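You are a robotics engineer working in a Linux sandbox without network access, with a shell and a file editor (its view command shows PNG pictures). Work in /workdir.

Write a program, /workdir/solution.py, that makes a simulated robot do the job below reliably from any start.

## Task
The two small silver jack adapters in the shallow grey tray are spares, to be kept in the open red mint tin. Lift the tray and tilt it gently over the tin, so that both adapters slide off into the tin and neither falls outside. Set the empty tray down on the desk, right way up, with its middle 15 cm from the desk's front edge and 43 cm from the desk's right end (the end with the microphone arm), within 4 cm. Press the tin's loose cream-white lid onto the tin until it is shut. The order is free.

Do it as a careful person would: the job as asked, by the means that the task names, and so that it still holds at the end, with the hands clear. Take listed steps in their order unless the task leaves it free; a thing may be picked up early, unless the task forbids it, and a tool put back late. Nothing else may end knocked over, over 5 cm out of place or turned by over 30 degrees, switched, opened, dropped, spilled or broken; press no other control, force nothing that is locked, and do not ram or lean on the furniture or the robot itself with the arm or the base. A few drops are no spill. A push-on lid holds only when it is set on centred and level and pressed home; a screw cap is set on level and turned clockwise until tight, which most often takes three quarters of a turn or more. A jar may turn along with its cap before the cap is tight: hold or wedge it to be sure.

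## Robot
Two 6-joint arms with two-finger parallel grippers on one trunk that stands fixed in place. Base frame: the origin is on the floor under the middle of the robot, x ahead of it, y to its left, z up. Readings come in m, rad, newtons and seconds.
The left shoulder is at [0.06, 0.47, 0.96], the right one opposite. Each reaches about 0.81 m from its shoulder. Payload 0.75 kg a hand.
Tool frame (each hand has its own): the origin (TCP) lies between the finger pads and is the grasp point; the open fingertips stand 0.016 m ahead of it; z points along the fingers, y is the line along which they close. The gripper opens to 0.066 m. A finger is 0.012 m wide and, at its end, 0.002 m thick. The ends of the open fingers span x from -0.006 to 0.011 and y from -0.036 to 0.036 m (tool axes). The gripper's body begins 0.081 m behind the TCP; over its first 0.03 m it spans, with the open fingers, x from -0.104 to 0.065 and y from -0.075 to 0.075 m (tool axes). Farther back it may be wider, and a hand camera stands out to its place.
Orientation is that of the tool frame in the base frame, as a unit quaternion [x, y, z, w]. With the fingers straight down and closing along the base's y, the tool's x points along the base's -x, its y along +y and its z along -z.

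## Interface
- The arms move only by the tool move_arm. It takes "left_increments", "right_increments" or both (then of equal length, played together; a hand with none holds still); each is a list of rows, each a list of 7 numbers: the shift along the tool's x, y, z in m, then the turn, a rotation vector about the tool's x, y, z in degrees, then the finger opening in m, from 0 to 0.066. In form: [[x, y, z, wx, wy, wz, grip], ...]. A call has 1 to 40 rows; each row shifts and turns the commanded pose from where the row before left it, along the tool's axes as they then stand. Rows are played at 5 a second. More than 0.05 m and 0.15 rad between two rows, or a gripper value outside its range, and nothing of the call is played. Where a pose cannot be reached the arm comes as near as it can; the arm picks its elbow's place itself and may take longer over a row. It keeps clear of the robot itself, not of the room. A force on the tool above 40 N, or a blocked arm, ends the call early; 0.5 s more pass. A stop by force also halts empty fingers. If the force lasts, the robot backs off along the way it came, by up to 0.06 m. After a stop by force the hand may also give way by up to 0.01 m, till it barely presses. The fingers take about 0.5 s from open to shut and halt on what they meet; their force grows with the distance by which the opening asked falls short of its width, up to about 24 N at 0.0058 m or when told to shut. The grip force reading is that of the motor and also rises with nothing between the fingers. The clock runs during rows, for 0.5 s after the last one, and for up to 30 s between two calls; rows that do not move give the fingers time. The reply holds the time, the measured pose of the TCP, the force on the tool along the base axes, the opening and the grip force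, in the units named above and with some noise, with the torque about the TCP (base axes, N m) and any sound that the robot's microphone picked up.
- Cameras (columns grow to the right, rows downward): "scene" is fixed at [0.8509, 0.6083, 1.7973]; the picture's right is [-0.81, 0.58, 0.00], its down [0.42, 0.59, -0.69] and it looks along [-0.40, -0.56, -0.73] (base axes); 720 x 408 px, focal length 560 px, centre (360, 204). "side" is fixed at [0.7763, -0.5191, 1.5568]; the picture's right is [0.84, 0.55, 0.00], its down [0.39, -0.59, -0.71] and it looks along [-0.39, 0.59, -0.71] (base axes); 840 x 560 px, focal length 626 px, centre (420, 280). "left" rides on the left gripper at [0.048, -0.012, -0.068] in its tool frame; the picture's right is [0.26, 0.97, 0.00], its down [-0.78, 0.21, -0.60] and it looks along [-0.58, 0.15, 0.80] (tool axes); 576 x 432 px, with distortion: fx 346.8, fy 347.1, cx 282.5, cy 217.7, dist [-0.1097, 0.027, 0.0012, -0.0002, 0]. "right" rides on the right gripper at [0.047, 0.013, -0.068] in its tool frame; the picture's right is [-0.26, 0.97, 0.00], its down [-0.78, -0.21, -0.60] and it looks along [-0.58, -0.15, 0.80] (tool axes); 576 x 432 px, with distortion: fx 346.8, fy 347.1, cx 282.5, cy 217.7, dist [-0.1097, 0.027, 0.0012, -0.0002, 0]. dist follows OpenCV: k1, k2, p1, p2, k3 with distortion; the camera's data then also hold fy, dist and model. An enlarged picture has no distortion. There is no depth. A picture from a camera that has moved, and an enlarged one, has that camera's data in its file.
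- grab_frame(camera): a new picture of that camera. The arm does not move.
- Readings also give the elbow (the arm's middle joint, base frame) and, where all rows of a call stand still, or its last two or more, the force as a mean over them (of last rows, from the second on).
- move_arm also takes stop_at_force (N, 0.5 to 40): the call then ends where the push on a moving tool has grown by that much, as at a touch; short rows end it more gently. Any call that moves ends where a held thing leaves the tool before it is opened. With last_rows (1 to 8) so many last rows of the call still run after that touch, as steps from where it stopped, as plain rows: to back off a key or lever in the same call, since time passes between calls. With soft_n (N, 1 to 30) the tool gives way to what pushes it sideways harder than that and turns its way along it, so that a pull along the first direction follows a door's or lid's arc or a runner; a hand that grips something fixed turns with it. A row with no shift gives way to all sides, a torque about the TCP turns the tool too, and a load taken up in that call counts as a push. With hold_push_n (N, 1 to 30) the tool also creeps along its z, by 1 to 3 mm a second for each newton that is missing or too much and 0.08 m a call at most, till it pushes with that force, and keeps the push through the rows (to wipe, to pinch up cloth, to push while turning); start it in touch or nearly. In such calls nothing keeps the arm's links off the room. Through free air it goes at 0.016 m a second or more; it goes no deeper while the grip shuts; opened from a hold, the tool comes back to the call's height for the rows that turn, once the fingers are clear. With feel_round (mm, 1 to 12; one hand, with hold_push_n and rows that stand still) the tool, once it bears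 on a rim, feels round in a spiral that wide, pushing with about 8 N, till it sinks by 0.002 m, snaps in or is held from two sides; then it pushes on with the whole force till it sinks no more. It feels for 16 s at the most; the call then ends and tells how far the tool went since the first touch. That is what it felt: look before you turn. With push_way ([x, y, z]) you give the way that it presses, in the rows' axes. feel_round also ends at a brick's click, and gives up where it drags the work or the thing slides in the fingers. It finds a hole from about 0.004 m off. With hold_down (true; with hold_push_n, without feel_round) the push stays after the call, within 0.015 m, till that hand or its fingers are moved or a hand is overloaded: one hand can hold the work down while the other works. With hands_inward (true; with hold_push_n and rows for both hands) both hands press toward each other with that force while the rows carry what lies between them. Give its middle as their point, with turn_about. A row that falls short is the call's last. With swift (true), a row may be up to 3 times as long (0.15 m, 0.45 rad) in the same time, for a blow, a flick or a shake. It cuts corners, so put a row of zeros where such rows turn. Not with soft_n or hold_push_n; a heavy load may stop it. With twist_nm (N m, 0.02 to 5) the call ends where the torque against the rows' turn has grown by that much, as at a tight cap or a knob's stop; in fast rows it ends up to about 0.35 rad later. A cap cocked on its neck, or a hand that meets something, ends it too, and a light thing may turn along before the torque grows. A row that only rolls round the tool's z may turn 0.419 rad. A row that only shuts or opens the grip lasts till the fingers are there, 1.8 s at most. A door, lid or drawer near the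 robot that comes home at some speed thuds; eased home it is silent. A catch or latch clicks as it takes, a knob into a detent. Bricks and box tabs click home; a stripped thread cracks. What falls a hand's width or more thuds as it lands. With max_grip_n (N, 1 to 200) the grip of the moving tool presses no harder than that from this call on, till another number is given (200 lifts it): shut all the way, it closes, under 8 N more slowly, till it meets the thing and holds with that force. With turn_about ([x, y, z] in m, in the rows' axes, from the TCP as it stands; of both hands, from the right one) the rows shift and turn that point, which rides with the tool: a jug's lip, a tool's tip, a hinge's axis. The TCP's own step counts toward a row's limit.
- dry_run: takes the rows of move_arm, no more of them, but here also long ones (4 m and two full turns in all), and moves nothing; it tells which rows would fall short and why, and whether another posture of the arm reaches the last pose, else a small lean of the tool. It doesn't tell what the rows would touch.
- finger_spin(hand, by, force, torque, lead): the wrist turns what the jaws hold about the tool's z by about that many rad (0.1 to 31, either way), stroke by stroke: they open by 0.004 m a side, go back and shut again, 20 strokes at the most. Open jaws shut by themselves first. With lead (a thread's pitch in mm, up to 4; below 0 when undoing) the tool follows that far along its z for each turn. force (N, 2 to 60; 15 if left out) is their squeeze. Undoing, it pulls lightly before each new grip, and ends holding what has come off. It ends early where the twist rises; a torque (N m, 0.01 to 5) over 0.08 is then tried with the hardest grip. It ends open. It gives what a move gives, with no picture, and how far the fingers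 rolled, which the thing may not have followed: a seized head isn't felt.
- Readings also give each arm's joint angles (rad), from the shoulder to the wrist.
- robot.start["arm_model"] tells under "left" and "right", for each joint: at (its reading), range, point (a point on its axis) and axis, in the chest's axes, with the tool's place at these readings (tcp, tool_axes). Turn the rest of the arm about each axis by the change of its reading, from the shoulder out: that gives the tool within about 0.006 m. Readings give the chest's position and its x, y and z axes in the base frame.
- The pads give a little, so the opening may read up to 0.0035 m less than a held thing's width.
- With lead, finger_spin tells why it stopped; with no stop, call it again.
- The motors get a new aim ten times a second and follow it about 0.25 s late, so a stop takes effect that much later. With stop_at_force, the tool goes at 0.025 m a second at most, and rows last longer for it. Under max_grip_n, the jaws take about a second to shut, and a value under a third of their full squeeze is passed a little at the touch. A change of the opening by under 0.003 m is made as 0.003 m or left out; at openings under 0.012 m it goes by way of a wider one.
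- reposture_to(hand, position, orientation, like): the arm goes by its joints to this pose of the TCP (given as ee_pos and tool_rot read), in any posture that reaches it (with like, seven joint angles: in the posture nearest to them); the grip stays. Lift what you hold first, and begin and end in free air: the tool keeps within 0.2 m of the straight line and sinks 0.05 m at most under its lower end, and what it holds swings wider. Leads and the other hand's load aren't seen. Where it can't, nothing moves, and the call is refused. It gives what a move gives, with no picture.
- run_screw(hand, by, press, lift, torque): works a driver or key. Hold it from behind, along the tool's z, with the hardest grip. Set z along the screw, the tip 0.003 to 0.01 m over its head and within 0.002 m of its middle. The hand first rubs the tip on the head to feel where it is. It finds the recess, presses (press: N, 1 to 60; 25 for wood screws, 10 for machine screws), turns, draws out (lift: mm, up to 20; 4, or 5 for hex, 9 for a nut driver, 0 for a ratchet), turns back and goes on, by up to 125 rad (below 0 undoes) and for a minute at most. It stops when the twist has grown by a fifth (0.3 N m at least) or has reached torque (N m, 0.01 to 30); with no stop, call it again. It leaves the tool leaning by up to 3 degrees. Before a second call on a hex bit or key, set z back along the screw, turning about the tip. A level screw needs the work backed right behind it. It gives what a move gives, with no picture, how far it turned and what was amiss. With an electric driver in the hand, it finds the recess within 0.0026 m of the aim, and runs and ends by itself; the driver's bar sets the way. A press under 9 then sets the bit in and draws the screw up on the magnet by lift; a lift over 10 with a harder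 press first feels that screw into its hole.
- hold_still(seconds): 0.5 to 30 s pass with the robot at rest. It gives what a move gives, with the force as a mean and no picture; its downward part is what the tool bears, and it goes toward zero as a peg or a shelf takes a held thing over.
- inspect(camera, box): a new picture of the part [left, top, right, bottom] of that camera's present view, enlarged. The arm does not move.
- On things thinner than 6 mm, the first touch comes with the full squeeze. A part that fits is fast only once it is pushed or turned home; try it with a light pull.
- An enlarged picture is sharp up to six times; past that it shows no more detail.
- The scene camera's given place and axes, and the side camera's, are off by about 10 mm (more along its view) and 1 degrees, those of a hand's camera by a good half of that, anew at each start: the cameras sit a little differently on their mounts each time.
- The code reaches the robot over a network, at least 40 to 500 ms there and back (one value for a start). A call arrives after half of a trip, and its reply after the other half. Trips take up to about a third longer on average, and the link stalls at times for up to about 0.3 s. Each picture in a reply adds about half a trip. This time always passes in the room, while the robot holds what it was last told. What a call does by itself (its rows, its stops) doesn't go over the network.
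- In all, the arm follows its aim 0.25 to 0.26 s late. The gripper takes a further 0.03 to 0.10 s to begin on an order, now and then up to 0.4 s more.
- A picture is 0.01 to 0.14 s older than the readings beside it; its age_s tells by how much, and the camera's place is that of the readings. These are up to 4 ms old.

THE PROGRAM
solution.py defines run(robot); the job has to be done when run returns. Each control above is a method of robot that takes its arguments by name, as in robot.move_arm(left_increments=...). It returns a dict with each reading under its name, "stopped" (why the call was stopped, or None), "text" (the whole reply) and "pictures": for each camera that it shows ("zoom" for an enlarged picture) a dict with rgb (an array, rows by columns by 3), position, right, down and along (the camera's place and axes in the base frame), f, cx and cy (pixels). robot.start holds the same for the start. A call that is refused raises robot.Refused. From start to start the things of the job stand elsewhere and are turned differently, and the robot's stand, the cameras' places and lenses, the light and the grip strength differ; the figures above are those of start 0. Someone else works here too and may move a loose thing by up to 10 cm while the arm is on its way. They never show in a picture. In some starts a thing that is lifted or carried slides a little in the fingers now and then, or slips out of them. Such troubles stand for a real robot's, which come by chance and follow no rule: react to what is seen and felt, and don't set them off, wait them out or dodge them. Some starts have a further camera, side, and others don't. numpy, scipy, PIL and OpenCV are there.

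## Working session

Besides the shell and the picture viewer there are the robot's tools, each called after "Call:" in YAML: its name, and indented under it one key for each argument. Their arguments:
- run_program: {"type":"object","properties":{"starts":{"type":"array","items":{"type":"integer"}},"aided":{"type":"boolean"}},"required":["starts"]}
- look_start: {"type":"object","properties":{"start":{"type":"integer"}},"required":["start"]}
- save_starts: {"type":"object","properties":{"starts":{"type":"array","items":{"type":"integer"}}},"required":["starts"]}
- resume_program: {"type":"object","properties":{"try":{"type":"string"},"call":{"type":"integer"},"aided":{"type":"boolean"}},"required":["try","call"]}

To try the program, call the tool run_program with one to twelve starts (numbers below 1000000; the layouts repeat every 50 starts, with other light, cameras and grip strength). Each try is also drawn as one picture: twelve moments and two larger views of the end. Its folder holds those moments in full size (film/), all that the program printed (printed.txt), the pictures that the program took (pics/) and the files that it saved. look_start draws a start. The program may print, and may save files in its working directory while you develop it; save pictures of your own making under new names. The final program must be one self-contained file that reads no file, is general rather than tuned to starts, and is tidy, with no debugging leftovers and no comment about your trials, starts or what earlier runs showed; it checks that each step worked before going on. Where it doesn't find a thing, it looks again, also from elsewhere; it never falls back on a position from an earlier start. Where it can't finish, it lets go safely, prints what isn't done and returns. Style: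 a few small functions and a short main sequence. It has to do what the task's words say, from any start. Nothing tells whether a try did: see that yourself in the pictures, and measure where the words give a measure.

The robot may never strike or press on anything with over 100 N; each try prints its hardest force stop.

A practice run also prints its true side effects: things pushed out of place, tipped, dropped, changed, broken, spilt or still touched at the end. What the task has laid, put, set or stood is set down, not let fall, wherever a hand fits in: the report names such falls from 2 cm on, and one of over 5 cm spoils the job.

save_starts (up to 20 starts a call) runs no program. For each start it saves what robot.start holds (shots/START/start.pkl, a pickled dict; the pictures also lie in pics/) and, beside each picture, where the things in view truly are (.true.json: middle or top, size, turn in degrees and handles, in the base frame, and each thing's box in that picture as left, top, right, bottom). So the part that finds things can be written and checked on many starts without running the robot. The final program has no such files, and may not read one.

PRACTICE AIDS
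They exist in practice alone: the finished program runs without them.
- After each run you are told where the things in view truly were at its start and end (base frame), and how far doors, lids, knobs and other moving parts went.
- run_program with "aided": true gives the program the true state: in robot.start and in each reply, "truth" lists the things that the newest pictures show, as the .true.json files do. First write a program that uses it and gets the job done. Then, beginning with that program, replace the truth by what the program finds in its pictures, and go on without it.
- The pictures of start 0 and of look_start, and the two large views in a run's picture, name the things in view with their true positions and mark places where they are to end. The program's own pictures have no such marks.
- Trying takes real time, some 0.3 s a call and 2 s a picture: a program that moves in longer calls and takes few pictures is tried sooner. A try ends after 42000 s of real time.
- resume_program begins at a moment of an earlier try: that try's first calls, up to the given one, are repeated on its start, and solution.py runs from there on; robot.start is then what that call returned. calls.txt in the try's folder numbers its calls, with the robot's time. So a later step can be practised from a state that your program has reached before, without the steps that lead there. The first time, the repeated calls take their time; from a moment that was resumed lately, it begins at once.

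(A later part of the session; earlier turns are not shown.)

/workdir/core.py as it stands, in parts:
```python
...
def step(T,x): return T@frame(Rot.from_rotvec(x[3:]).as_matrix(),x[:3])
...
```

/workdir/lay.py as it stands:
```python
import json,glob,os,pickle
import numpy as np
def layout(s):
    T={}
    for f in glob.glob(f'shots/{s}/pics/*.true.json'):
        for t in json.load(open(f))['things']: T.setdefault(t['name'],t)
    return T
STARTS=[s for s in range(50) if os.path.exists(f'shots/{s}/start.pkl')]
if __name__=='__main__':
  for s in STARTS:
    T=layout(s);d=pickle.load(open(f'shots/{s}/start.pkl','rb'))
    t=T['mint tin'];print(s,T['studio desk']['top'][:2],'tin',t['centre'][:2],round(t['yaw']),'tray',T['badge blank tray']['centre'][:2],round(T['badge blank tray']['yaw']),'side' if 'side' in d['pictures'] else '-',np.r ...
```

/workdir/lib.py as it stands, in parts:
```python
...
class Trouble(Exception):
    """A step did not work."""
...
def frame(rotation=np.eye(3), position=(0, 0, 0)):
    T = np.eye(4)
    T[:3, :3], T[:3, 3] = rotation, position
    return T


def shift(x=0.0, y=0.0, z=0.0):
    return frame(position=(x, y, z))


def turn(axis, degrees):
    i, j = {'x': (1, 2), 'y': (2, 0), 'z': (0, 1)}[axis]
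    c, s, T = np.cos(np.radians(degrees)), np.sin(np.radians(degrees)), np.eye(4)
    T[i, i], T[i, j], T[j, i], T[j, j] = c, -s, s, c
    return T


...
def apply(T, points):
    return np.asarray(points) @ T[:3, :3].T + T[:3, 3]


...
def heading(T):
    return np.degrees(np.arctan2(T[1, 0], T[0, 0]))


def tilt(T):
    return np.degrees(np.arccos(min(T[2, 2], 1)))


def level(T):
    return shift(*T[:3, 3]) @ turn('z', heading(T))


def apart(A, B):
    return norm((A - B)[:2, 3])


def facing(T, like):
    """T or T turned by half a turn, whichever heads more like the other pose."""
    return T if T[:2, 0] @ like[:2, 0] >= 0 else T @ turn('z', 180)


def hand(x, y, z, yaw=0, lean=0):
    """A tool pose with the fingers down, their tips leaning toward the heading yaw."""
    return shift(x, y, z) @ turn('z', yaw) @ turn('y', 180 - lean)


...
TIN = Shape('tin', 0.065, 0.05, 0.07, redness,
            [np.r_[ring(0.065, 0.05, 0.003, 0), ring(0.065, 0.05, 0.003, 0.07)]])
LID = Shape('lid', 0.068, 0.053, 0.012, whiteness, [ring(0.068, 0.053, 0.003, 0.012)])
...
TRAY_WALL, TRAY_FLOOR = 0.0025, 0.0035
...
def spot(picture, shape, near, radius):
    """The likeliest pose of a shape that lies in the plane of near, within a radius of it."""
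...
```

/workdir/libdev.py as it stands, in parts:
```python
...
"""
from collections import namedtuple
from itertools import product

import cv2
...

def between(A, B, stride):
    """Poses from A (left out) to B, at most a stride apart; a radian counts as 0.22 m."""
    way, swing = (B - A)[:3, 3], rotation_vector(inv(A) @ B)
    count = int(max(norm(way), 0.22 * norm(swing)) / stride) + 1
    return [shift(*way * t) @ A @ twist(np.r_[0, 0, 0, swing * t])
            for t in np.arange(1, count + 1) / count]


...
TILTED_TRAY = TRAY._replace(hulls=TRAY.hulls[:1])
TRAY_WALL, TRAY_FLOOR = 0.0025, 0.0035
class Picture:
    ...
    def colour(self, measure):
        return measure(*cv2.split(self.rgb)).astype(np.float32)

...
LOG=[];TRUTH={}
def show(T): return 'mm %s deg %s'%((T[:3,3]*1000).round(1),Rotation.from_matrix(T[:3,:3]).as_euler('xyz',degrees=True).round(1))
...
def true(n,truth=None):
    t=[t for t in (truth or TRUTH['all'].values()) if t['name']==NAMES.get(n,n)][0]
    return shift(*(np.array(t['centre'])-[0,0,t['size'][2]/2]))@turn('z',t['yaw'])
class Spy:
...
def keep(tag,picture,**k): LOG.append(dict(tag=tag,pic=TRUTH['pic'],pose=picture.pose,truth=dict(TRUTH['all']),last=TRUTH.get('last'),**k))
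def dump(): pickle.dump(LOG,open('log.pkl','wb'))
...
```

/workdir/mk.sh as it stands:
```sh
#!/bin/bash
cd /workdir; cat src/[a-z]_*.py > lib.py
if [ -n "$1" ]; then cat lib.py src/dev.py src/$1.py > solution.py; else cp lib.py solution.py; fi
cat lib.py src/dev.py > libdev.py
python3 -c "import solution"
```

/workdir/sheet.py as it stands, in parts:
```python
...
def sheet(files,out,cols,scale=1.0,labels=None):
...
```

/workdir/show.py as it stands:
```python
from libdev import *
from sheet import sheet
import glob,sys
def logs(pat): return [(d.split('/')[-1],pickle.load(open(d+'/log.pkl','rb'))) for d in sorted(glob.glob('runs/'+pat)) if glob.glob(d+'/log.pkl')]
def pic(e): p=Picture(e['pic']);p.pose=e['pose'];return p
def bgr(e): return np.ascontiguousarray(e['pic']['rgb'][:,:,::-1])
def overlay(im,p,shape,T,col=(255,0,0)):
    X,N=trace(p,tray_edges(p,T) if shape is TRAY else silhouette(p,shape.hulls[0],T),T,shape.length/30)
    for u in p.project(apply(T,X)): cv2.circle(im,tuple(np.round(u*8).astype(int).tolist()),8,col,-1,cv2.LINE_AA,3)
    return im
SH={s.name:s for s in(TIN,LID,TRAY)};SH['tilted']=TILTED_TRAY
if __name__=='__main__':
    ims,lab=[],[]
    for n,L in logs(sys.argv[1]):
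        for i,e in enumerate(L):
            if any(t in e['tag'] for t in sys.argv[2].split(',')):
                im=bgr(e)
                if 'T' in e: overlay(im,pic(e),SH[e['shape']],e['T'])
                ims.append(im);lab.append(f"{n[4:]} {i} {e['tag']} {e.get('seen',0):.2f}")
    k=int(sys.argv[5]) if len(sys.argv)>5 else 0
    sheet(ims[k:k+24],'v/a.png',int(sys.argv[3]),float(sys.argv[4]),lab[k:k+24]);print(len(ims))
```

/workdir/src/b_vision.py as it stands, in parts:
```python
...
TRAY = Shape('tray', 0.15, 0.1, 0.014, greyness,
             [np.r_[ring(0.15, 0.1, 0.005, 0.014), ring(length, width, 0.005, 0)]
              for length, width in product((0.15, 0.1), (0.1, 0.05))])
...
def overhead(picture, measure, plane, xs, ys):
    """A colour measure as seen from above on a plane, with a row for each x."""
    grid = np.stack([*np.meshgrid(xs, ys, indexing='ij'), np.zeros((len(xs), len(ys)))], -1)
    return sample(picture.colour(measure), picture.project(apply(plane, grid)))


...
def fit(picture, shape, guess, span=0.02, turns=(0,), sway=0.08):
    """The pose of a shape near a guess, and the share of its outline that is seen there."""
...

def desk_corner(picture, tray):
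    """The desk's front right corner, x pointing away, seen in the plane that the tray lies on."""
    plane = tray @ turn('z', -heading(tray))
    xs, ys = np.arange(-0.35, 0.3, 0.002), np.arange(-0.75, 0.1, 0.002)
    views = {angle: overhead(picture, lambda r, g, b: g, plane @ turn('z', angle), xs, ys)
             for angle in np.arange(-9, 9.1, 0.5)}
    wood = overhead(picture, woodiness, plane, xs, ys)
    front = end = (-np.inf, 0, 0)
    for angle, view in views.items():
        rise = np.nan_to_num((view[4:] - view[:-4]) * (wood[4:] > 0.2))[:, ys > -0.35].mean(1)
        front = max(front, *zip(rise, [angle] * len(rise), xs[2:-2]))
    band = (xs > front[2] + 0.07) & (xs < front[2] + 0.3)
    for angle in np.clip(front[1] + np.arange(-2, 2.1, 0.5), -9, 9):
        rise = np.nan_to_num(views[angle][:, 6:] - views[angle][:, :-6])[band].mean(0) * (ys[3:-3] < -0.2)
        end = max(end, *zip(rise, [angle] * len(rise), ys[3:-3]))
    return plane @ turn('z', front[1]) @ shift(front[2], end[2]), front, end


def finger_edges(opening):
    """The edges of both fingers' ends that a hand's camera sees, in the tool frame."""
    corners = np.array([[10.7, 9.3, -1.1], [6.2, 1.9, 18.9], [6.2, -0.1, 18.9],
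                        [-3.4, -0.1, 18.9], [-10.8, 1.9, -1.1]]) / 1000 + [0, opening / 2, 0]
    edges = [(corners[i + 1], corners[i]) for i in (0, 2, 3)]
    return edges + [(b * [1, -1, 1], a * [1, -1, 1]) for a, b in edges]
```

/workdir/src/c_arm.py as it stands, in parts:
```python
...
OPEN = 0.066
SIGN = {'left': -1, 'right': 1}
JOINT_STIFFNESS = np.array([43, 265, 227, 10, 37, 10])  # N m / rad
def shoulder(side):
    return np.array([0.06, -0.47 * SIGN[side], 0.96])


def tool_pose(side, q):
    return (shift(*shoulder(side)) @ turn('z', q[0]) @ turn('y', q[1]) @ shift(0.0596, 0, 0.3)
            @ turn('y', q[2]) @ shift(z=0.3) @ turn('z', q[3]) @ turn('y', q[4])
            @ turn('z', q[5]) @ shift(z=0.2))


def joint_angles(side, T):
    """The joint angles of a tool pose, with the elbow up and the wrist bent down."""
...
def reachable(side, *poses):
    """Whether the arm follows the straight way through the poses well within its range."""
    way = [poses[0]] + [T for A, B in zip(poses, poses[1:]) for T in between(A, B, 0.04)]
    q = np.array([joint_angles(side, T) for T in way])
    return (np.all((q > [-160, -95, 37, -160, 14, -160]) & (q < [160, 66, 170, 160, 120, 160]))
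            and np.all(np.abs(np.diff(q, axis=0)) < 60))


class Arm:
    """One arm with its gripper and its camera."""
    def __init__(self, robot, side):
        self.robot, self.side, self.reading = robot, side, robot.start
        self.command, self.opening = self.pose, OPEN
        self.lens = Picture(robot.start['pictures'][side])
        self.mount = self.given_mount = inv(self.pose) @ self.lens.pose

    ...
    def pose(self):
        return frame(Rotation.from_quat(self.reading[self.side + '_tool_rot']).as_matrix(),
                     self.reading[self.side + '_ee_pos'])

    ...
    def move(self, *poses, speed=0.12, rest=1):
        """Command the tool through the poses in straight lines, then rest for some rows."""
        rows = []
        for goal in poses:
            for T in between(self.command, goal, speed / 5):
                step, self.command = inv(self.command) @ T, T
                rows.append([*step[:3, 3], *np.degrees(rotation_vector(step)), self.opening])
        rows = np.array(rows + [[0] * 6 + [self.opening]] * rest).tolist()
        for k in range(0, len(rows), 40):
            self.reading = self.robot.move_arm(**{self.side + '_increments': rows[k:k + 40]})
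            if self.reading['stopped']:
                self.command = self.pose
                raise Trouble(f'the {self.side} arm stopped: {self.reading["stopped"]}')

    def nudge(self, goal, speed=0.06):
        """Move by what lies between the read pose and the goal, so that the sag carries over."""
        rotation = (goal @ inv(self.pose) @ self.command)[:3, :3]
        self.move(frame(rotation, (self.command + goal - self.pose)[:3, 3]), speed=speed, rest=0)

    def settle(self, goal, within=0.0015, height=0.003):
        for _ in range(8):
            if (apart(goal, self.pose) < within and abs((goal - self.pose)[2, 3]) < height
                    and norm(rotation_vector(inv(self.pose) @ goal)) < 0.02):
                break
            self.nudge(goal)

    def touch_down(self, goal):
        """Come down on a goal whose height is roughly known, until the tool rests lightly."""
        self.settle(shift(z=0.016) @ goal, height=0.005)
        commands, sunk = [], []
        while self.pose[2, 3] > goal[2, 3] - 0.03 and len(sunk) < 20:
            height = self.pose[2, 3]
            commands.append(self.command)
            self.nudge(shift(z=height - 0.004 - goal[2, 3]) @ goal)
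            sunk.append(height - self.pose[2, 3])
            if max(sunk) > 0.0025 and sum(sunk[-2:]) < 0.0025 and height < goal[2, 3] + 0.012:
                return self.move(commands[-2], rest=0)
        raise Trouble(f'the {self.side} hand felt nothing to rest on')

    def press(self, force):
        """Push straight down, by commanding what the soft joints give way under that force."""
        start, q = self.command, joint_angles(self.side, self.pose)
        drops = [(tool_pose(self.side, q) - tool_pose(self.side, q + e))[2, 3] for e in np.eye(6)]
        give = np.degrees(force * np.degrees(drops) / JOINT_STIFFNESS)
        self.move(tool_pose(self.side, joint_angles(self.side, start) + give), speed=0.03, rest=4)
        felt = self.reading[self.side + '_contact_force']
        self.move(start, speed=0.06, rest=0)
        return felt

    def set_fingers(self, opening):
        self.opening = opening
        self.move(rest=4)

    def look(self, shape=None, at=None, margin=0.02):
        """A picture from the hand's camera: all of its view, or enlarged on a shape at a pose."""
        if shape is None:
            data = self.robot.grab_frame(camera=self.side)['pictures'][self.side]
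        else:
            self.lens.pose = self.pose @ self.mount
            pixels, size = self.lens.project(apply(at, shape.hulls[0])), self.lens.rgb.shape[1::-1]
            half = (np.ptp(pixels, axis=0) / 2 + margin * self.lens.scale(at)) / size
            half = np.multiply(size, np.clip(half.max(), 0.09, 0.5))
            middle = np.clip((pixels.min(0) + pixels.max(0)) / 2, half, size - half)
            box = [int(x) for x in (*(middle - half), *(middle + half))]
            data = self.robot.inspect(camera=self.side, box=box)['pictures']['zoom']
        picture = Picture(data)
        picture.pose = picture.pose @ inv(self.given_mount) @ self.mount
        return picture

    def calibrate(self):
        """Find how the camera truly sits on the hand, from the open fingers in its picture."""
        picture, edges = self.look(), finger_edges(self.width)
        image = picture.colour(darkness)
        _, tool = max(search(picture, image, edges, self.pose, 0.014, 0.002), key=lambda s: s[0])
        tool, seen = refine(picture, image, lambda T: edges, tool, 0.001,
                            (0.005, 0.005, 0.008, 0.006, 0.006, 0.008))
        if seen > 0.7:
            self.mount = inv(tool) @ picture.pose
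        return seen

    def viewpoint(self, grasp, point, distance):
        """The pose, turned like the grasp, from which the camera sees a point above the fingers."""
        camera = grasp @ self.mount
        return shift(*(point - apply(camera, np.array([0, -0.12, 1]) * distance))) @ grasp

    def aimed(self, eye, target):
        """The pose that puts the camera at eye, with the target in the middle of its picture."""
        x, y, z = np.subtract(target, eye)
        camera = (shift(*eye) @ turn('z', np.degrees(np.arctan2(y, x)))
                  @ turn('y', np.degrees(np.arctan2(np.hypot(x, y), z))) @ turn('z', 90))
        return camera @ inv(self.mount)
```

```bash
cd /workdir; python3 - <<'E'
s=open('src/b_vision.py').read()
old=s[s.index("def desk_corner"):s.index("def finger_edges")]
new='''def desk_corner(picture, tray):
    """The desk's front right corner, x pointing away, seen in the plane that the tray lies on."""
    plane = tray @ turn('z', -heading(tray))
    xs, ys = np.arange(-0.35, 0.3, 0.002), np.arange(-0.75, 0.1, 0.002)
    views = {angle: overhead(picture, lambda r, g, b: g, plane @ turn('z', angle), xs, ys)
             for angle in np.arange(-9, 9.1, 0.5)}
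    wood = overhead(picture, woodiness, plane, xs, ys) > 0.2
    fronts, ends = [], []
    for angle, view in views.items():
        rise = np.nan_to_num((view[4:] - view[:-4]) * wood[4:])[:, ys > -0.35].mean(1)
        fronts.append((rise.max(), angle, xs[2 + rise.argmax()]))
    front_rise, front_angle, x = max(fronts)
    for angle, view in views.items():
        rise = np.nan_to_num(view[:, 6:] - view[:, :-6])[np.abs(xs - x - 0.185) < 0.115].mean(0)
        rise *= (ys[3:-3] < -0.2) * (abs(angle - front_angle) <= 2)
        ends.append((rise.max(), ys[3 + rise.argmax()]))
    end_rise, y = max(ends)
    if min(front_rise, end_rise) < 20:
        raise Trouble('the edges of the desk are not seen')
    return plane @ turn('z', front_angle) @ shift(x, y)


'''
s=s.replace(old,new)
open('src/b_vision.py','w').write(s)
E
./mk.sh; cat > t12.py <<'E'
from show import *
ims=[];lab=[]
for n,L in logs('01[01]*'):
    for e in L:
        if e['tag'] in('near tray',):
            p=pic(e);T,q=fit(p,TRAY,facing(true('tray',e['truth'].values()),turn('z',90)),0.03)
            im=overhead(p,lambda r,g,b:g,T@shift(z=0.008),np.arange(-.08,.08,.0005),np.arange(-.055,.055,.0005))
            ims.append(cv2.cvtColor(np.nan_to_num(im).clip(0,255).astype(np.uint8),cv2.COLOR_GRAY2BGR));lab.append(n[4:])
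        if e['tag'] in('far tray',) and n.startswith('010'):
            p=pic(e);T,q=fit(p,TRAY,facing(true('tray',e['truth'].values()),turn('z',90)),0.03)
            im=overhead(p,lambda r,g,b:g,T@shift(z=0.008),np.arange(-.08,.08,.0005),np.arange(-.055,.055,.0005))
            ims.append(cv2.cvtColor(np.nan_to_num(im).clip(0,255).astype(np.uint8),cv2.COLOR_GRAY2BGR));lab.append(n[4:])
sheet(ims,'v/a.png',6,0.7,lab)
E
python3 t12.py; cat sheet.py
```

```text
import sys,cv2,numpy as np
def sheet(files,out,cols,scale=1.0,labels=None):
    ims=[cv2.imread(f) if isinstance(f,str) else f for f in files]
    ims=[cv2.resize(i,None,fx=scale,fy=scale,interpolation=cv2.INTER_AREA if scale<1 else cv2.INTER_CUBIC) for i in ims]
    h=max(i.shape[0] for i in ims); w=max(i.shape[1] for i in ims)
    rows=(len(ims)+cols-1)//cols
    S=np.zeros((rows*h,cols*w,3),np.uint8)
    for k,i in enumerate(ims):
        r,c=divmod(k,cols); S[r*h:r*h+i.shape[0],c*w:c*w+i.shape[1]]=i
        l=labels[k] if labels else (files[k][-28:] if isinstance(files[k],str) else str(k))
        cv2.putText(S,l,(c*w+3,r*h+14),0,0.45,(0,0,0),3);cv2.putText(S,l,(c*w+3,r*h+14),0,0.45,(0,255,255),1)
    cv2.imwrite(out,S)
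if __name__=='__main__':
    sheet(sys.argv[4:],sys.argv[1],int(sys.argv[2]),float(sys.argv[3]))
```

View /workdir/v/a.png

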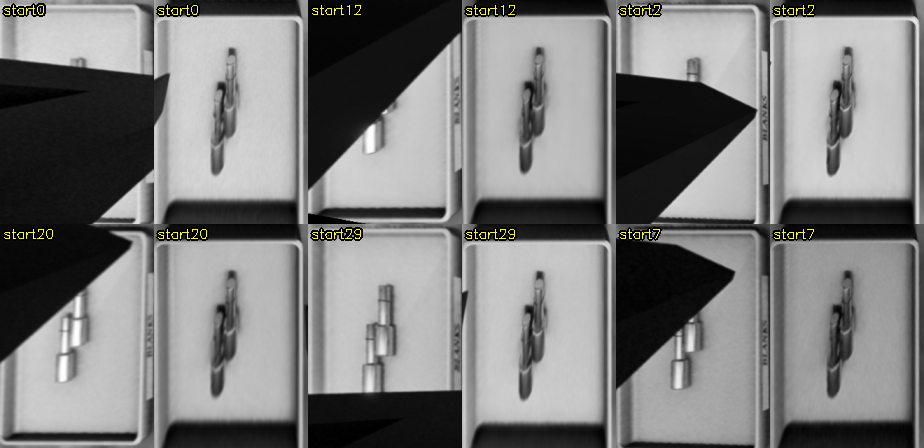

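```bash
cd /workdir; cat > src/d_steps.py <<'E'
# ---------------------------------------------------------------- the job

DESK_HEIGHT = 0.8
TRAY_GOAL = shift(0.15, 0.428)  # from the desk's front right corner
PARK = {'left': hand(0.24, 0.3, 1.02, -40, 10), 'right': hand(0.22, -0.28, 0.97, 40, 15)}
LIFT = shift(z=0.028)
HAND_BODY = np.array(list(product((-0.104, -0.05, 0, 0.065), (-0.075, 0.075), (-0.081, -0.11))))
LEANS = (10, 20, 30, 40, 50)
Plan = namedtuple('Plan', 'side grasp way')  # the way: the thing's poses once it is held


def pinch(x, y, z, yaw, lean):
    """The tool pose that has the middle of the pads' ends at a point."""
    return hand(x, y, z, yaw, lean) @ shift(z=-0.012)


def hover(T):
    return shift(z=0.035) @ T @ shift(z=-0.02)


def pouring(angle):
    """The tray's pose in the tin's frame. Its long wall at +y is the lip."""
    tray = turn('x', -angle)
    low = apply(tray, TRAY.hulls[0])[:, 2].min()
    lip = apply(tray, (0, TRAY.width / 2 - TRAY_WALL, TRAY.height))
    ahead, gap = np.interp(angle, (0, 60), (0.045, -0.011)), np.interp(angle, (0, 60, 80), (0.03, 0.02, 0.006))
    return shift(0.003, ahead - lip[1], TIN.height + gap - low) @ tray


def sight(arm, shape, guess, least, span=0.02, **options):
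    """A thing's pose from an enlarged picture of the place where it should be."""
    T, seen = fit(arm.look(shape, guess, span + 0.01), shape, guess, span, **options)
    if seen < least:
        raise Trouble(f'the {shape.name} is not seen where it should be')
    return T


def find(arm, shape, near, radius):
    """A thing's pose, if it stands upright within a radius of near and in the camera's view."""
    turns = range(0, 180, 20) if shape is TIN else (0,)
    T = sight(arm, shape, spot(arm.look(), shape, near, radius), 0.55, 0.03, turns=turns)
    if tilt(T) > 15 or abs((T - near)[2, 3]) > 0.05:
        raise Trouble(f'the {shape.name} does not stand as it should')
    return facing(T, near)


class Job:
    """The two arms and what is known of the things on the desk."""

    def __init__(self, robot):
        self.arms = {side: Arm(robot, side) for side in SIGN}
        self.left, self.right = self.arms['left'], self.arms['right']
        self.at, self.corner, self.home, self.goal = {}, None, None, None

    def use(self, side):
        """An arm, once the other one is out of its way."""
        other = self.arms['left' if side == 'right' else 'right']
        if not np.allclose(other.command, PARK[other.side]):
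            other.move(PARK[other.side])
        return self.arms[side]

    def search(self, arm, shape, near, radius):
        """Look for a thing from above the robot's table, from several places if need be."""
        x, y, z = near[:3, 3]
        for aside in (0, -0.1, 0.08):
            arm.move(arm.aimed((0.12, y + aside * SIGN[arm.side], 1.15), (x, y, z)), rest=2)
            with suppress(Trouble):
                T = find(arm, shape, near, radius)
                self.at[shape.name] = shift(z=z - T[2, 3]) @ level(T)
                return T
        raise Trouble(f'the {shape.name} is not found')

    def inspect(self, arm, shape):
        """Look at a thing from close by; search for it if it is gone."""
        for _ in range(3):
            near = self.at[shape.name]
            arm.move(arm.viewpoint(near @ shift(z=shape.height / 2)), rest=2)
            try:
                T = find(arm, shape, near, 0.14)
            except Trouble:
                self.search(arm, shape, near, 0.2)
                continue
            self.at[shape.name] = shift(z=(near - T)[2, 3]) @ level(T)
            if apart(T, near) < 0.05:
                return T
        raise Trouble(f'the {shape.name} is not seen from close by')

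    def is_free(self, T):
        """Whether the hand stays off the desk, the gear at its back and the shelf over that."""
        x, _, z = apply(inv(self.corner) @ T, HAND_BODY).T
        return np.all(z > np.select([x > 0.365, x > 0.28], [0.18, 0.06], 0.03))

    def choose(self, shape, plans):
        """The first of the plans that its arm can follow."""
        T = self.at[shape.name]
        for plan in plans:
            poses = [hover(T @ plan.grasp)] + [P @ plan.grasp for P in (T, LIFT @ T, *plan.way)]
            view = self.arms[plan.side].viewpoint(T)
            if all(map(self.is_free, poses)) and reachable(plan.side, view, *poses):
                return plan
        raise Trouble(f'the {shape.name} is out of reach')

    def take(self, shape, plans):
        """Grasp a thing by the first plan that fits it. Returns the plan and the thing's pose."""
        plan, side = self.choose(shape, plans()), None
        for _ in range(3):
            if side != plan.side:
                side, arm = plan.side, self.use(plan.side)
                T = self.inspect(arm, shape)
                plan = self.choose(shape, plans())
        arm.opening = 0.03 if shape is TRAY else OPEN
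        arm.move(hover(T @ plan.grasp), rest=2)
        T = sight(arm, shape, T, 0.2, 0.015, sway=0.02)
        grasp = T @ plan.grasp
        if grasp[2, 3] < DESK_HEIGHT + 0.045:
            arm.touch_down(grasp)
        else:
            arm.settle(shift(z=0.03) @ grasp, height=0.006)
            arm.settle(grasp)
        arm.grip(TRAY_WALL if shape is TRAY else shape.width)
        arm.settle(LIFT @ grasp, within=0.005, height=0.005)
        return plan, T

    def carry(self, shape, plans):
        """Move a thing low over the desk and set it down at the end of its way."""
        plan, T = self.take(shape, plans)
        arm, start, goal = self.arms[plan.side], self.at[shape.name], plan.way[-1]
        goal = shift(*(goal - start)[:3, 3]) @ T @ turn('z', heading(goal) - heading(start))
        self.at[shape.name] = plan.way[-1]
        arm.put(goal @ plan.grasp)

    def survey(self):
        """Calibrate the hands' cameras, then find the tray, the desk's corner, the lid and the tin."""
        self.right.move(hand(0.19, -0.2, 1.1, -22, 5))
        self.left.move(hand(0.25, 0.22, 1.06, -15, 0))
        self.right.calibrate()
        self.left.calibrate()
        self.search(self.use('right'), TRAY, shift(0.45, -0.13, DESK_HEIGHT) @ turn('z', 90), 0.25)
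        self.measure_desk()
        front = self.corner[0, 3]
        self.search(self.use('left'), LID, shift(front + 0.1, 0.15, DESK_HEIGHT), 0.2)
        self.search(self.left, TIN, shift(front + 0.18, 0.05, DESK_HEIGHT), 0.25)

    def measure_desk(self):
        """See the tray and the desk's corner in one picture. Returns how far it is from its goal."""
        arm, near = self.use('right'), self.at['tray']
        y = (near[1, 3] + (near[1, 3] - 0.47 if self.corner is None else self.corner[1, 3])) / 2
        arm.opening = 0
        for x in (0.11, 0.07):
            arm.move(arm.aimed((x, y, 1.17), (0.51, y, DESK_HEIGHT)), rest=3)
            with suppress(Trouble):
                T = find(arm, TRAY, near, 0.14)
                corner = desk_corner(arm.look(), T)
                break
        else:
            raise Trouble('the tray and the edges of the desk are not seen together')
        arm.opening = OPEN
        self.at['tray'] = shift(z=DESK_HEIGHT - T[2, 3]) @ level(T)
        self.corner = self.at['tray'] @ level(inv(T) @ corner)
        self.goal = self.corner @ TRAY_GOAL
        return apart(self.goal, self.at['tray'])
E
echo
```

```text
(no output)
```

```bash
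cd /workdir; python3 - <<'E'
s=open('src/a_geometry.py').read()
s=s.replace("from collections import namedtuple\n","from collections import namedtuple\nfrom contextlib import suppress\n")
s=s.replace('''def between(A, B, stride):''','''def pinch(x, y, z, yaw, lean):
    """Like hand, for the point between the pads' ends."""
    return hand(x, y, z, yaw, lean) @ shift(z=-0.012)


def hover(T):
    """The tool pose from which a grasp is begun and to which the hand withdraws."""
    return shift(z=0.035) @ T @ shift(z=-0.02)


def between(A, B, stride):''')
open('src/a_geometry.py','w').write(s)

s=open('src/c_arm.py').read()
s=s.replace("SIGN = {","LIFT = shift(z=0.028)\nSIGN = {")
s=s.replace("self.command, self.opening = self.pose, OPEN\n","self.command, self.opening, self.trail = self.pose, OPEN, []\n")
s=s.replace('''        rows = []
        for goal in poses:''','''        rows = []
        if self.trail:
            self.trail += poses
        for goal in poses:''')
old=s[s.index("    def touch_down"):s.index("    def press")]
s=s.replace(old,'''    def touch_down(self, goal):
        """Come down on a goal whose height is roughly known, until the tool rests lightly."""
        self.settle(shift(z=0.016) @ goal, height=0.005)
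        commands, sunk = [], []
        while self.pose[2, 3] > goal[2, 3] - 0.03 and len(sunk) < 20:
            height = self.pose[2, 3]
            commands.append(self.command)
            self.nudge(shift(z=height - 0.004 - goal[2, 3]) @ goal)
            sunk.append(height - self.pose[2, 3])
            count = 2 if max(sunk) > 0.0025 and height < goal[2, 3] + 0.012 else 5
            if len(sunk) >= count and sum(sunk[-count:]) < 0.0025:
                return self.move(commands[-count], rest=0)
        raise Trouble(f'the {self.side} hand feels nothing to rest on')

''')
s=s.replace('''        self.move(tool_pose(self.side, joint_angles(self.side, start) + give), speed=0.03, rest=4)
        felt = self.reading[self.side + '_contact_force']
        self.move(start, speed=0.06, rest=0)
        return felt
''','''        with suppress(Trouble):  # a stop by force is a full press too
            self.move(tool_pose(self.side, joint_angles(self.side, start) + give), speed=0.03, rest=4)
            self.move(start, speed=0.06, rest=0)
''')
s=s.replace('''    def look(self''','''    def grip(self, width):
        """Shut the fingers on a thing of a known width and lift it a little."""
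        grasp = self.pose
        self.set_fingers(0)
        if abs(self.width - width) > 0.001 + 0.12 * width:
            raise Trouble(f'the {self.side} hand has missed its grasp')
        self.trail = [grasp]
        self.settle(LIFT @ grasp, within=0.005, height=0.005)

    def put(self, goal):
        """Set down what the hand holds and withdraw. Returns the pose in which it let go."""
        self.touch_down(goal)
        rest, self.trail = self.pose, []
        self.set_fingers(min(self.width + 0.025, OPEN))
        self.settle(shift(z=0.03) @ rest, within=0.004, height=0.008)
        self.move(hover(rest))
        return rest

    def let_go(self):
        """Take what the hand holds back the way it came and set it down; lift an empty hand."""
        trail, self.trail = self.trail, []
        if trail and self.width > 0.001:
            self.move(*trail[:0:-1], speed=0.08)
            self.put(trail[0])
        elif self.pose[2, 3] < 0.95:
            self.set_fingers(min(self.width + 0.025, OPEN))
            self.move(hover(self.pose), speed=0.06)

    def look(self''')
s=s.replace('''        if seen > 0.7:
            self.mount = inv(tool) @ picture.pose
        return seen
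''','''        if seen > 0.7:
            self.mount = inv(tool) @ picture.pose
        return seen > 0.7
''')
old=s[s.index("    def viewpoint"):s.index("    def aimed")]
s=s.replace(old,'''    def viewpoint(self, T):
        """The pose from which the camera sees a thing from close by, clear of the fingers."""
        x, y, _ = T[:3, 3] - shoulder(self.side)
        tool = hand(0, 0, 0, np.degrees(np.arctan2(y, x)), 20)
        return shift(*(T[:3, 3] - apply(tool @ self.mount, (0, -0.035, 0.24)))) @ tool

''')
open('src/c_arm.py','w').write(s)

s=open('src/b_vision.py').read()
s=s.replace("def finger_edges",'''def adapter_marks(picture, tray):
    """Where along the tray's length its floor shows thin dark things; one entry for each mm²."""
    xs, ys = np.arange(-0.06, 0.06, 0.001), np.arange(-0.03, 0.046, 0.001)
    image = np.nan_to_num(overhead(picture, darkness, tray @ shift(z=0.008), xs, ys))
    lines = cv2.morphologyEx(image, cv2.MORPH_TOPHAT, np.ones((1, 19)))
    return xs[np.nonzero(lines - np.percentile(lines, 25, axis=0) > 0.25)[0]]


def finger_edges''')
open('src/b_vision.py','w').write(s)
E
cat > src/d_steps.py <<'E'
# ---------------------------------------------------------------- handling things

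DESK = 0.8  # the height of its top
PARK = {'left': hand(0.24, 0.3, 1.02, -40, 10), 'right': hand(0.22, -0.28, 0.97, 40, 15)}
HAND_BODY = np.array(list(product((-0.104, -0.05, 0, 0.065), (-0.075, 0.075), (-0.081, -0.11))))
Plan = namedtuple('Plan', 'side grasp way')  # way: the poses that the held thing is to pass


def sight(arm, shape, guess, least, span=0.02, **options):
    """A thing's pose from an enlarged picture of the place where it should be."""
    T, seen = fit(arm.look(shape, guess, span + 0.01), shape, guess, span, **options)
    if seen < least:
        raise Trouble(f'the {shape.name} is not seen where it should be')
    return T


def find(arm, shape, near, radius):
    """A thing's pose, if it stands upright within a radius of near and in the camera's view."""
    turns = range(0, 180, 20) if shape is TIN else (0,)
    T = sight(arm, shape, spot(arm.look(), shape, near, radius), 0.55, 0.03, turns=turns)
    if tilt(T) > 15 or abs((T - near)[2, 3]) > 0.05:
        raise Trouble(f'the {shape.name} does not stand as it should')
    return facing(T, near)


class Handler:
    """The two arms, and where the things on the desk were last seen."""

    def __init__(self, robot):
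        self.arms = {side: Arm(robot, side) for side in SIGN}
        self.at, self.corner = {}, None

    def note(self, shape, T, like):
        """Keep a seen pose, set level at the height of another."""
        self.at[shape.name] = shift(z=(like - T)[2, 3]) @ level(T)

    def park(self, arm):
        if not np.allclose(arm.command, PARK[arm.side]):
            arm.opening = OPEN
            if arm.command[2, 3] < 0.92:
                arm.move(arm.viewpoint(shift(*arm.command[:2, 3], DESK + 0.02)), rest=0)
            arm.move(PARK[arm.side])

    def use(self, side):
        """An arm, once the other one is out of its way."""
        self.park(self.arms['left' if side == 'right' else 'right'])
        return self.arms[side]

    def search(self, arm, shape, near, radius):
        """Look for a thing from above the robot's table, from several places if need be."""
        x, y, z = near[:3, 3]
        for aside in (0, -0.1, 0.08):
            arm.move(arm.aimed((0.12, y + aside * SIGN[arm.side], 1.15), (x, y, z)), rest=2)
            with suppress(Trouble):
                return self.note(shape, find(arm, shape, near, radius), near)
        raise Trouble(f'the {shape.name} is not found')

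    def examine(self, arm, shape):
        """A thing's pose as an arm sees it from close by; it is searched for if it is gone."""
        arm.opening = OPEN
        for _ in range(3):
            near = self.at[shape.name]
            arm.move(arm.viewpoint(near @ shift(z=shape.height / 2)), rest=2)
            try:
                T = find(arm, shape, near, 0.14)
            except Trouble:
                self.search(arm, shape, near, 0.25)
                continue
            self.note(shape, T, near)
            if apart(T, near) < 0.05:
                return T
        raise Trouble(f'the {shape.name} is not seen from close by')

    def can_follow(self, side, *poses):
        """Whether an arm reaches the poses, clear of the desk, its shelf and the gear around."""
        x, y, z = np.vstack([apply(inv(self.corner) @ T, HAND_BODY) for T in poses]).T
        floor = np.select([x > 0.365, y > 0.97, x > 0.28], [0.18, 0.1, 0.06], 0.03)
        return np.all(z > floor) and reachable(side, *poses)

    def choose(self, shape, plans):
        """The first of the plans that can be carried out, or None."""
        T = self.at[shape.name]
        for plan in plans:
            poses = [P @ plan.grasp for P in (T, LIFT @ T, *plan.way)]
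            if self.can_follow(plan.side, self.arms[plan.side].viewpoint(T), hover(poses[0]), *poses):
                return plan
        return None

    def take(self, shape, plans):
        """Pick a thing up by the first fitting plan. Returns that and the pose it was seen in."""
        side, plan = None, self.choose(shape, plans())
        for _ in range(2):
            if plan and plan.side != side:
                side, T = plan.side, self.examine(self.use(plan.side), shape)
                plan = self.choose(shape, plans())
        if not plan or plan.side != side:
            raise Trouble(f'the {shape.name} is out of reach')
        arm = self.arms[side]
        arm.opening = 0.03 if shape is TRAY else OPEN
        arm.move(hover(T @ plan.grasp), rest=2)
        T = sight(arm, shape, T, 0.2, 0.015, sway=0.02)
        if (self.at[shape.name] @ plan.grasp)[2, 3] < DESK + 0.04:
            arm.touch_down(T @ plan.grasp)
        else:
            arm.settle(shift(z=0.03) @ T @ plan.grasp, height=0.006)
            arm.settle(T @ plan.grasp)
        arm.grip(TRAY_WALL if shape is TRAY else shape.width)
        return plan, T

    def lay(self, shape, plan, T):
        """Carry a thing that was seen at T low over the desk to the end of its way."""
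        arm, start, goal = self.arms[plan.side], self.at[shape.name], plan.way[-1]
        T = shift(*(goal - T)[:2, 3]) @ T @ turn('z', heading(goal) - heading(start))
        arm.nudge(LIFT @ T @ plan.grasp, speed=0.08)
        self.at[shape.name] = goal
        arm.put(T @ plan.grasp)


E
cat > src/e_job.py <<'E'
# ---------------------------------------------------------------- the job

TRAY_GOAL = shift(0.15, 0.428)  # from the desk's front right corner
WORK = turn('z', 75)  # how the tin is turned while it is filled and shut
ON_TIN = shift(z=TIN.height)
POUR_GRASP = pinch(0, -(TRAY.width - TRAY_WALL) / 2, TRAY_FLOOR + 0.012, 0, 30)
FULL_TILT = 120
LEANS = (10, 20, 30, 40, 50)


def end_grasp(z, flip, lean, skew=0):
    """A grasp across the tin or its lid, near one end so that the camera sees past it."""
    return turn('z', flip) @ pinch(-0.02, 0, z, skew, lean)


def pouring(angle, along=0.0):
    """The tray's pose in the tin's frame. Its lip is the long wall at +y."""
    tray = turn('x', -angle)
    low = apply(tray, TRAY.hulls[0])[:, 2].min()
    lip = apply(tray, (0, TRAY.width / 2 - TRAY_WALL, TRAY.height))
    ahead = np.interp(angle, (0, 60), (0.045, -0.011))
    gap = np.interp(angle, (0, 60, 80), (0.03, 0.02, 0.006))
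    return shift(-along, ahead - lip[1], TIN.height + gap - low) @ tray


def pour_way(tin):
    """The tray's way from beside the tin to its full tilt."""
    tin = facing(tin, WORK)
    beside = shift(y=-0.16) @ tin
    return [LIFT @ beside, beside @ pouring(0)] + [tin @ pouring(a) for a in (0, 30, 60, 90, FULL_TILT)]


class Job(Handler):
    """The steps of the job. Each raises Trouble unless it worked, and may then be tried again."""

    def __init__(self, robot):
        super().__init__(robot)
        self.home = self.tray_from_afar = None
        self.poured, self.push = False, 24

    def survey(self):
        for side, yaw in (('right', -22), ('left', -15)):
            arm = self.arms[side]
            for x in (0.19, 0.23, 0.15):
                arm.move(hand(x + 0.06 * (side == 'left'), -0.21 * SIGN[side], 1.08, yaw, 5), rest=2)
                if arm.calibrate():
                    break
        self.search(self.arms['right'], TRAY, shift(0.45, -0.13, DESK) @ WORK, 0.25)
        self.measure_desk()
        front, arm = self.corner[0, 3], self.use('left')
        self.search(arm, LID, shift(front + 0.1, 0.15, DESK), 0.2)
        self.search(arm, TIN, shift(front + 0.18, 0.05, DESK), 0.25)

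    def measure_desk(self):
        """See the tray and the desk's corner in one picture."""
        arm, near = self.use('right'), self.at['tray']
        y = near[1, 3] - 0.235 if self.corner is None else self.corner[1, 3] + 0.3
        arm.opening = 0
        for x, aside in ((0.11, 0), (0.11, 0.05), (0.07, -0.03)):
            arm.move(arm.aimed((x, y + aside, 1.17), (0.51, y, DESK)), rest=3)
            with suppress(Trouble):
                T = find(arm, TRAY, near, 0.14)
                corner = level(inv(T) @ desk_corner(arm.look(), T))
                self.note(TRAY, T, near)
                self.corner, self.tray_from_afar = self.at['tray'] @ corner, self.at['tray']
                return
        raise Trouble('the tray and the edges of the desk are not seen together')

    def tray_goal(self):
        """The tray's goal. A small gap between its far and its close view is the far view's error."""
        goal = (self.corner @ TRAY_GOAL)[:3, 3]
        if apart(self.at['tray'], self.tray_from_afar) < 0.045:
            goal = goal + (self.at['tray'] - self.tray_from_afar)[:3, 3]
        return facing(shift(*goal[:2], DESK) @ WORK, self.at['tray'])

    def tray_plans(self):
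        goal = self.tray_goal()
        for lean, wall, flip in product((20, 35, 50), ((0, -0.04875), (0, 0.04875), (-0.07375, 0), (0.07375, 0)), (0, 180)):
            grasp = pinch(*wall, TRAY_FLOOR + 0.012, flip + (90 if wall[0] else 0), lean)
            yield Plan('right', grasp, [LIFT @ goal, goal])

    def is_workable(self, tin):
        """Whether the tin could be filled and shut where it stands."""
        lid = ON_TIN @ facing(tin, WORK) @ end_grasp(0.011, 180, 10)
        return (abs(heading(facing(tin, WORK)) - heading(WORK)) < 12 and tin[0, 3] > 0.42
                and apart(tin, self.at['tray']) > 0.125 and apart(tin, self.at['lid']) > 0.085
                and self.can_follow('right', *(T @ POUR_GRASP for T in pour_way(tin)))
                and self.can_follow('left', hover(lid), lid))

    def tin_plans(self):
        spots = [shift(x, y, DESK) @ WORK for x in (0.445, 0.47) for y in np.arange(-0.12, 0.12, 0.01)]
        spots.sort(key=lambda T: -min(apart(T, self.at['tray']) - 0.045, apart(T, self.at['lid']), 0.115) + T[0, 3])
        work = next(filter(self.is_workable, spots), None)
        for skew, lean, side, flip in product((0, 10, -10, 20, -20), LEANS, SIGN, (0, 180)):
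            if work is not None:
                goal = work @ turn('z', flip + 180 * (side == 'left'))
                yield Plan(side, end_grasp(0.052, flip, lean, skew), [LIFT @ goal, goal])

    def ready_tin(self):
        """Bring the tin to where both arms reach it well."""
        for _ in range(3):
            if self.is_workable(self.at['tin']):
                self.examine(self.use('left'), TIN)
                if self.is_workable(self.at['tin']):
                    return
            plan, T = self.take(TIN, self.tin_plans)
            if self.home is None:
                self.home = self.at['tin']
            self.lay(TIN, plan, T)
        raise Trouble('the tin does not get to a good place')

    def pour_plans(self):
        flip = turn('z', 0 if self.at['tray'][:2, 0] @ WORK[:2, 0] > 0 else 180)
        return [Plan('right', flip @ POUR_GRASP, [T @ flip for T in pour_way(self.at['tin'])])]

    def pour(self):
        """Tilt the tray over the tin and set it down at its goal."""
        if self.poured:
            return
        self.ready_tin()
        if not self.choose(TRAY, self.pour_plans()):
            self.lay(TRAY, *self.take(TRAY, self.tray_plans))
        plan, T = self.take(TRAY, self.pour_plans)
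        goal, sunk = self.tray_goal(), shift(z=T[2, 3] - DESK)
        way = [sunk @ P @ plan.grasp for P in plan.way[:3]]
        self.tilt_tray(way)
        self.poured = True
        self.arms['right'].move(*way[::-1], speed=0.08)
        self.lay(TRAY, plan._replace(way=[goal]), T)

    def tilt_tray(self, way):
        """Tilt the held tray step by step, steered by what the left camera sees of tray and tin."""
        eye, arm = self.arms['left'], self.arms['right']
        place = facing(self.at['tin'], WORK)
        eye.move(eye.aimed(apply(place, (0.246, 0.192, 0.28)), apply(place, (0, 0, 0.14))), rest=2)
        tin = find(eye, TIN, place, 0.05)
        arm.move(*way, speed=0.08)
        now, along = pouring(0), 0.0

        def tilt_to(angle, speed=0.05):
            nonlocal now
            goal = pouring(angle, along)
            arm.nudge(place @ goal @ inv(now) @ inv(place) @ arm.pose, speed)
            arm.move(rest=2)
            now = goal

        def observe(span):
            nonlocal now, tin
            tin = sight(eye, TIN, tin, 0.45, 0.01)
            now = inv(tin) @ sight(eye, TILTED_TRAY, tin @ now, 0.4, span)
            return adapter_marks(eye.look(TRAY, tin @ now, 0.005), tin @ now)

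        tilt_to(30)
        observe(0.04)
        tilt_to(45)
        marks = observe(0.02)
        along = marks.mean() if len(marks) else 0.0
        for angle in (60, 75, 82):
            tilt_to(angle)
            observe(0.015)
        for angle in (90, 98, 106, 113, FULL_TILT):
            tilt_to(angle, 0.025)
        arm.move(rest=5)
        for angle in (90, 45):
            tilt_to(angle, 0.08)
        marks = observe(0.03)
        tilt_to(0, 0.08)
        if len(marks) > 40:
            print('an adapter has stayed in the tray', len(marks))

    def place_tray(self):
        for _ in range(3):
            self.park(self.arms['right'])
            self.measure_desk()
            if apart(self.at['tray'], self.corner @ TRAY_GOAL) < 0.02:
                return
            self.lay(TRAY, *self.take(TRAY, self.tray_plans))
        raise Trouble('the tray does not get to its goal')

    def lid_plans(self):
        above = ON_TIN @ shift(z=0.018) @ self.at['tin']
        risen = shift(z=(above - self.at['lid'])[2, 3]) @ self.at['lid']
        for lean, flip in product(LEANS, (0, 180)):
            goal = facing(above, WORK) @ turn('z', 180 + flip)
            yield Plan('left', end_grasp(0.011, flip, lean), [risen, goal])

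    def shut_tin(self):
        """Set the lid on the tin, press it home and try it by lifting the tin by it."""
        if self.at['lid'][2, 3] < DESK + 0.03:
            self.ready_tin()
        plan, T = self.take(LID, self.lid_plans)
        arm, sunk = self.arms['left'], shift(z=(T - self.at['lid'])[2, 3])
        grasp = inv(sight(arm, LID, arm.pose @ inv(plan.grasp), 0.3, 0.008)) @ arm.pose
        arm.move(*(sunk @ P @ grasp for P in plan.way), speed=0.08, rest=2)
        tin, span = arm.pose @ inv(grasp) @ shift(z=-0.088), 0.025
        for _ in range(4):
            grasp = inv(sight(arm, LID, arm.pose @ inv(grasp), 0.3, 0.006)) @ arm.pose
            tin, span = sight(arm, TIN, tin, 0.3, span), 0.008
            miss = inv(tin) @ arm.pose @ inv(grasp)
            if norm(miss[:2, 3]) < 0.0012 and abs(heading(miss)) < 1.5:
                break
            arm.settle(tin @ shift(z=0.086) @ grasp, 0.0007, 0.004)
            arm.move(rest=1)
        lid = arm.put(tin @ ON_TIN @ grasp) @ inv(grasp)
        self.at['tin'] = facing(shift(z=DESK - tin[2, 3]) @ level(tin), self.at['tin'])
        self.at['lid'] = ON_TIN @ self.at['tin']
        arm.set_fingers(0)
        top = facing(lid, inv(WORK) @ turn('z', -30)) @ pinch(0, 0, LID.height + 0.011, 0, 10)
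        arm.touch_down(top)
        arm.press(self.push)
        self.push = 32
        arm.settle(LIFT @ top, 0.005, 0.008)
        self.try_lid()

    def try_lid(self):
        """A shut lid lifts the tin, which then keeps its place in the hand's picture."""
        arm = self.arms['left']
        plan, T = self.take(LID, lambda: (Plan('left', p.grasp, []) for p in self.lid_plans()))
        red = arm.look().colour(redness) > 0.3
        arm.nudge(shift(z=0.015) @ arm.pose)
        arm.move(rest=2)
        lifted = arm.look().colour(redness) > 0.3
        print('iou', (red & lifted).sum(), (red | lifted).sum())
        arm.put(T @ plan.grasp)
        if (red & lifted).sum() < 0.8 * (red | lifted).sum():
            raise Trouble('the lid does not hold')

    def return_plans(self):
        options = product((0, 0.012, 0.025), (0, 9, -9, 18, -18), LEANS)
        for short, angle, lean in sorted(options, key=lambda o: 2000 * o[0] + 3 * abs(o[1]) + o[2]):
            goal = shift(-short) @ self.home @ turn('z', angle) @ ON_TIN
            for side, flip in product(SIGN, (0, 180)):
                yield Plan(side, end_grasp(0.009, flip, lean), [LIFT @ goal, goal])

    def return_tin(self):
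        """Put the shut tin back where it stood, or as near to that as an arm reaches."""
        if self.home is None:
            return
        plan, T = self.take(LID, self.return_plans)
        self.lay(LID, plan, T)
        T = self.examine(self.arms[plan.side], LID)
        if apart(T, self.home) > 0.04 or abs(heading(inv(self.home) @ T)) > 25:
            raise Trouble('the tin is not back in its place')

    def attempt(self, step, tries=4):
        """Do a step; after trouble, let go safely and try it anew."""
        for _ in range(tries):
            try:
                step()
                return True
            except Trouble as trouble:
                print(f'Trouble: {trouble}.')
                self.clear()
        return False

    def clear(self):
        """Free both hands and take them off the desk."""
        for arm in self.arms.values():
            for action in (arm.let_go, lambda: self.park(arm)):
                with suppress(Trouble):
                    action()


def run(robot):
    job = Job(robot)
    steps = [(job.survey, 'finding the things'),
             (job.pour, 'pouring the adapters into the tin'),
             (job.place_tray, 'setting the tray down at its goal'),
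             (job.shut_tin, 'shutting the tin'),
             (job.return_tin, 'putting the tin back')]
    while steps and job.attempt(steps[0][0]):
        steps.pop(0)
    job.clear()
    print('Not done: ' + ', '.join(name for _, name in steps) + '.' if steps else 'The job is done.')
E
cat > src/log.py <<'E'

import sys,traceback,time
_fit,_marks,_run,_attempt=fit,adapter_marks,run,Job.attempt
OUT=open('trace.txt','w')
def say(*a): print('%3s %6.1f'%(TRUTH.get('call'),TRUTH.get('time') or 0),*a,file=OUT,flush=True)
def fit(picture,shape,guess,span=0.02,turns=(0,),sway=0.08):
    T,q=_fit(picture,shape,guess,span,turns,sway)
    f=sys._getframe(2);tag=f.f_code.co_name+('<'+f.f_back.f_code.co_name)
    name='tilted' if shape is TILTED_TRAY else shape.name
    keep(tag,picture,T=T,shape=name,seen=q,guess=guess,span=span,turns=turns,sway=sway,call=TRUTH['call'])
    try: t=true(shape.name);e='true-err %s %.1f'%(((T-t)[:3,3]*1000).round(0),heading(inv(facing(t,T))@T))
    except Exception: e=''
    say(len(LOG)-1,tag,name,'%.2f'%q,show(T),'vs guess',((T-guess)[:3,3]*1000).round(0),e)
    if shape is TILTED_TRAY and TRUTH.get('last'): say('      ',[(x['name'][-4:],x['centre'],x['yaw'],x['tilt']) for x in TRUTH['last'] if x['name'] in('jack adapter','badge blank tray','mint tin')])
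    return T,q
def adapter_marks(picture,tray):
    m=_marks(picture,tray);keep('marks',picture,T=tray,shape='tilted',seen=len(m));say(len(LOG)-1,'marks',len(m),m.mean().round(4) if len(m) else '');return m
def wrap(cls,name,after=None):
    f=getattr(cls,name)
    def g(s,*a,**k):
        try: r=f(s,*a,**k)
        except Trouble as t: say(name,'TROUBLE',t);raise
        if after: after(s,r,*a,**k)
        return r
    setattr(cls,name,g)
wrap(Arm,'touch_down',lambda s,r,goal:say('touch',s.side,show(inv(goal)@s.pose),s.reading[s.side+'_contact_force']))
wrap(Arm,'grip',lambda s,r,w:say('grip',s.side,s.width))
wrap(Arm,'press',lambda s,r,f:say('press',f,s.reading['stopped']))
wrap(Arm,'calibrate',lambda s,r:say('cal',s.side,r,show(inv(s.given_mount)@s.mount)))
wrap(Arm,'move')
wrap(Job,'take',lambda s,r,shape,p:say('took',shape.name,r[0].side,show(r[0].grasp),'to',show(r[0].way[-1]) if r[0].way else ''))
wrap(Job,'measure_desk',lambda s,r:say('desk',show(s.corner),'tray rel',show(inv(s.corner)@s.at['tray'])))
wrap(Job,'attempt',lambda s,r,step:say('==== STEP',step.__name__,r))
def run(robot):
    try: _run(Spy(robot))
    finally: dump()
E
./mk.sh log && python3 - <<'E'
from libdev import *
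from lay import *
import time
class R: pass
for s in (39,0,12,36,20,38,25):
    r=R();r.start=pickle.load(open(f'shots/{s}/start.pkl','rb'));j=Job(r)
    L=layout(s);xd,yd=L['studio desk']['top'][:2];j.corner=shift(xd-.18,yd-.71,.8)
    for n in('tin','lid','tray'): j.at[n]=true(n,L.values())
    j.tray_from_afar=j.at['tray'];t=time.time()
    p=j.choose(TIN,j.tin_plans());print(s,j.is_workable(j.at['tin']),p and (p.side,show(p.grasp),show(p.way[-1])),time.time()-t)
    if not p: continue
    j.home=j.at['tin'];j.at['tin']=p.way[-1]
    print('  pour',bool(j.choose(TRAY,j.pour_plans())),'tray',bool(j.choose(TRAY,j.tray_plans())),'lid',bool(j.choose(LID,j.lid_plans())))
    j.at['lid']=ON_TIN@j.at['tin'];p=j.choose(LID,j.return_plans());print('  back',p and (p.side,show(inv(j.home)@p.way[-1])),time.time()-t)
E
```

```text
39 False None 0.009831666946411133
0 False None 0.008508920669555664
12 False None 0.007176876068115234
36 False None 0.007496356964111328
20 False None 0.007965326309204102
38 False None 0.010544538497924805
25 False None 0.008697509765625
```

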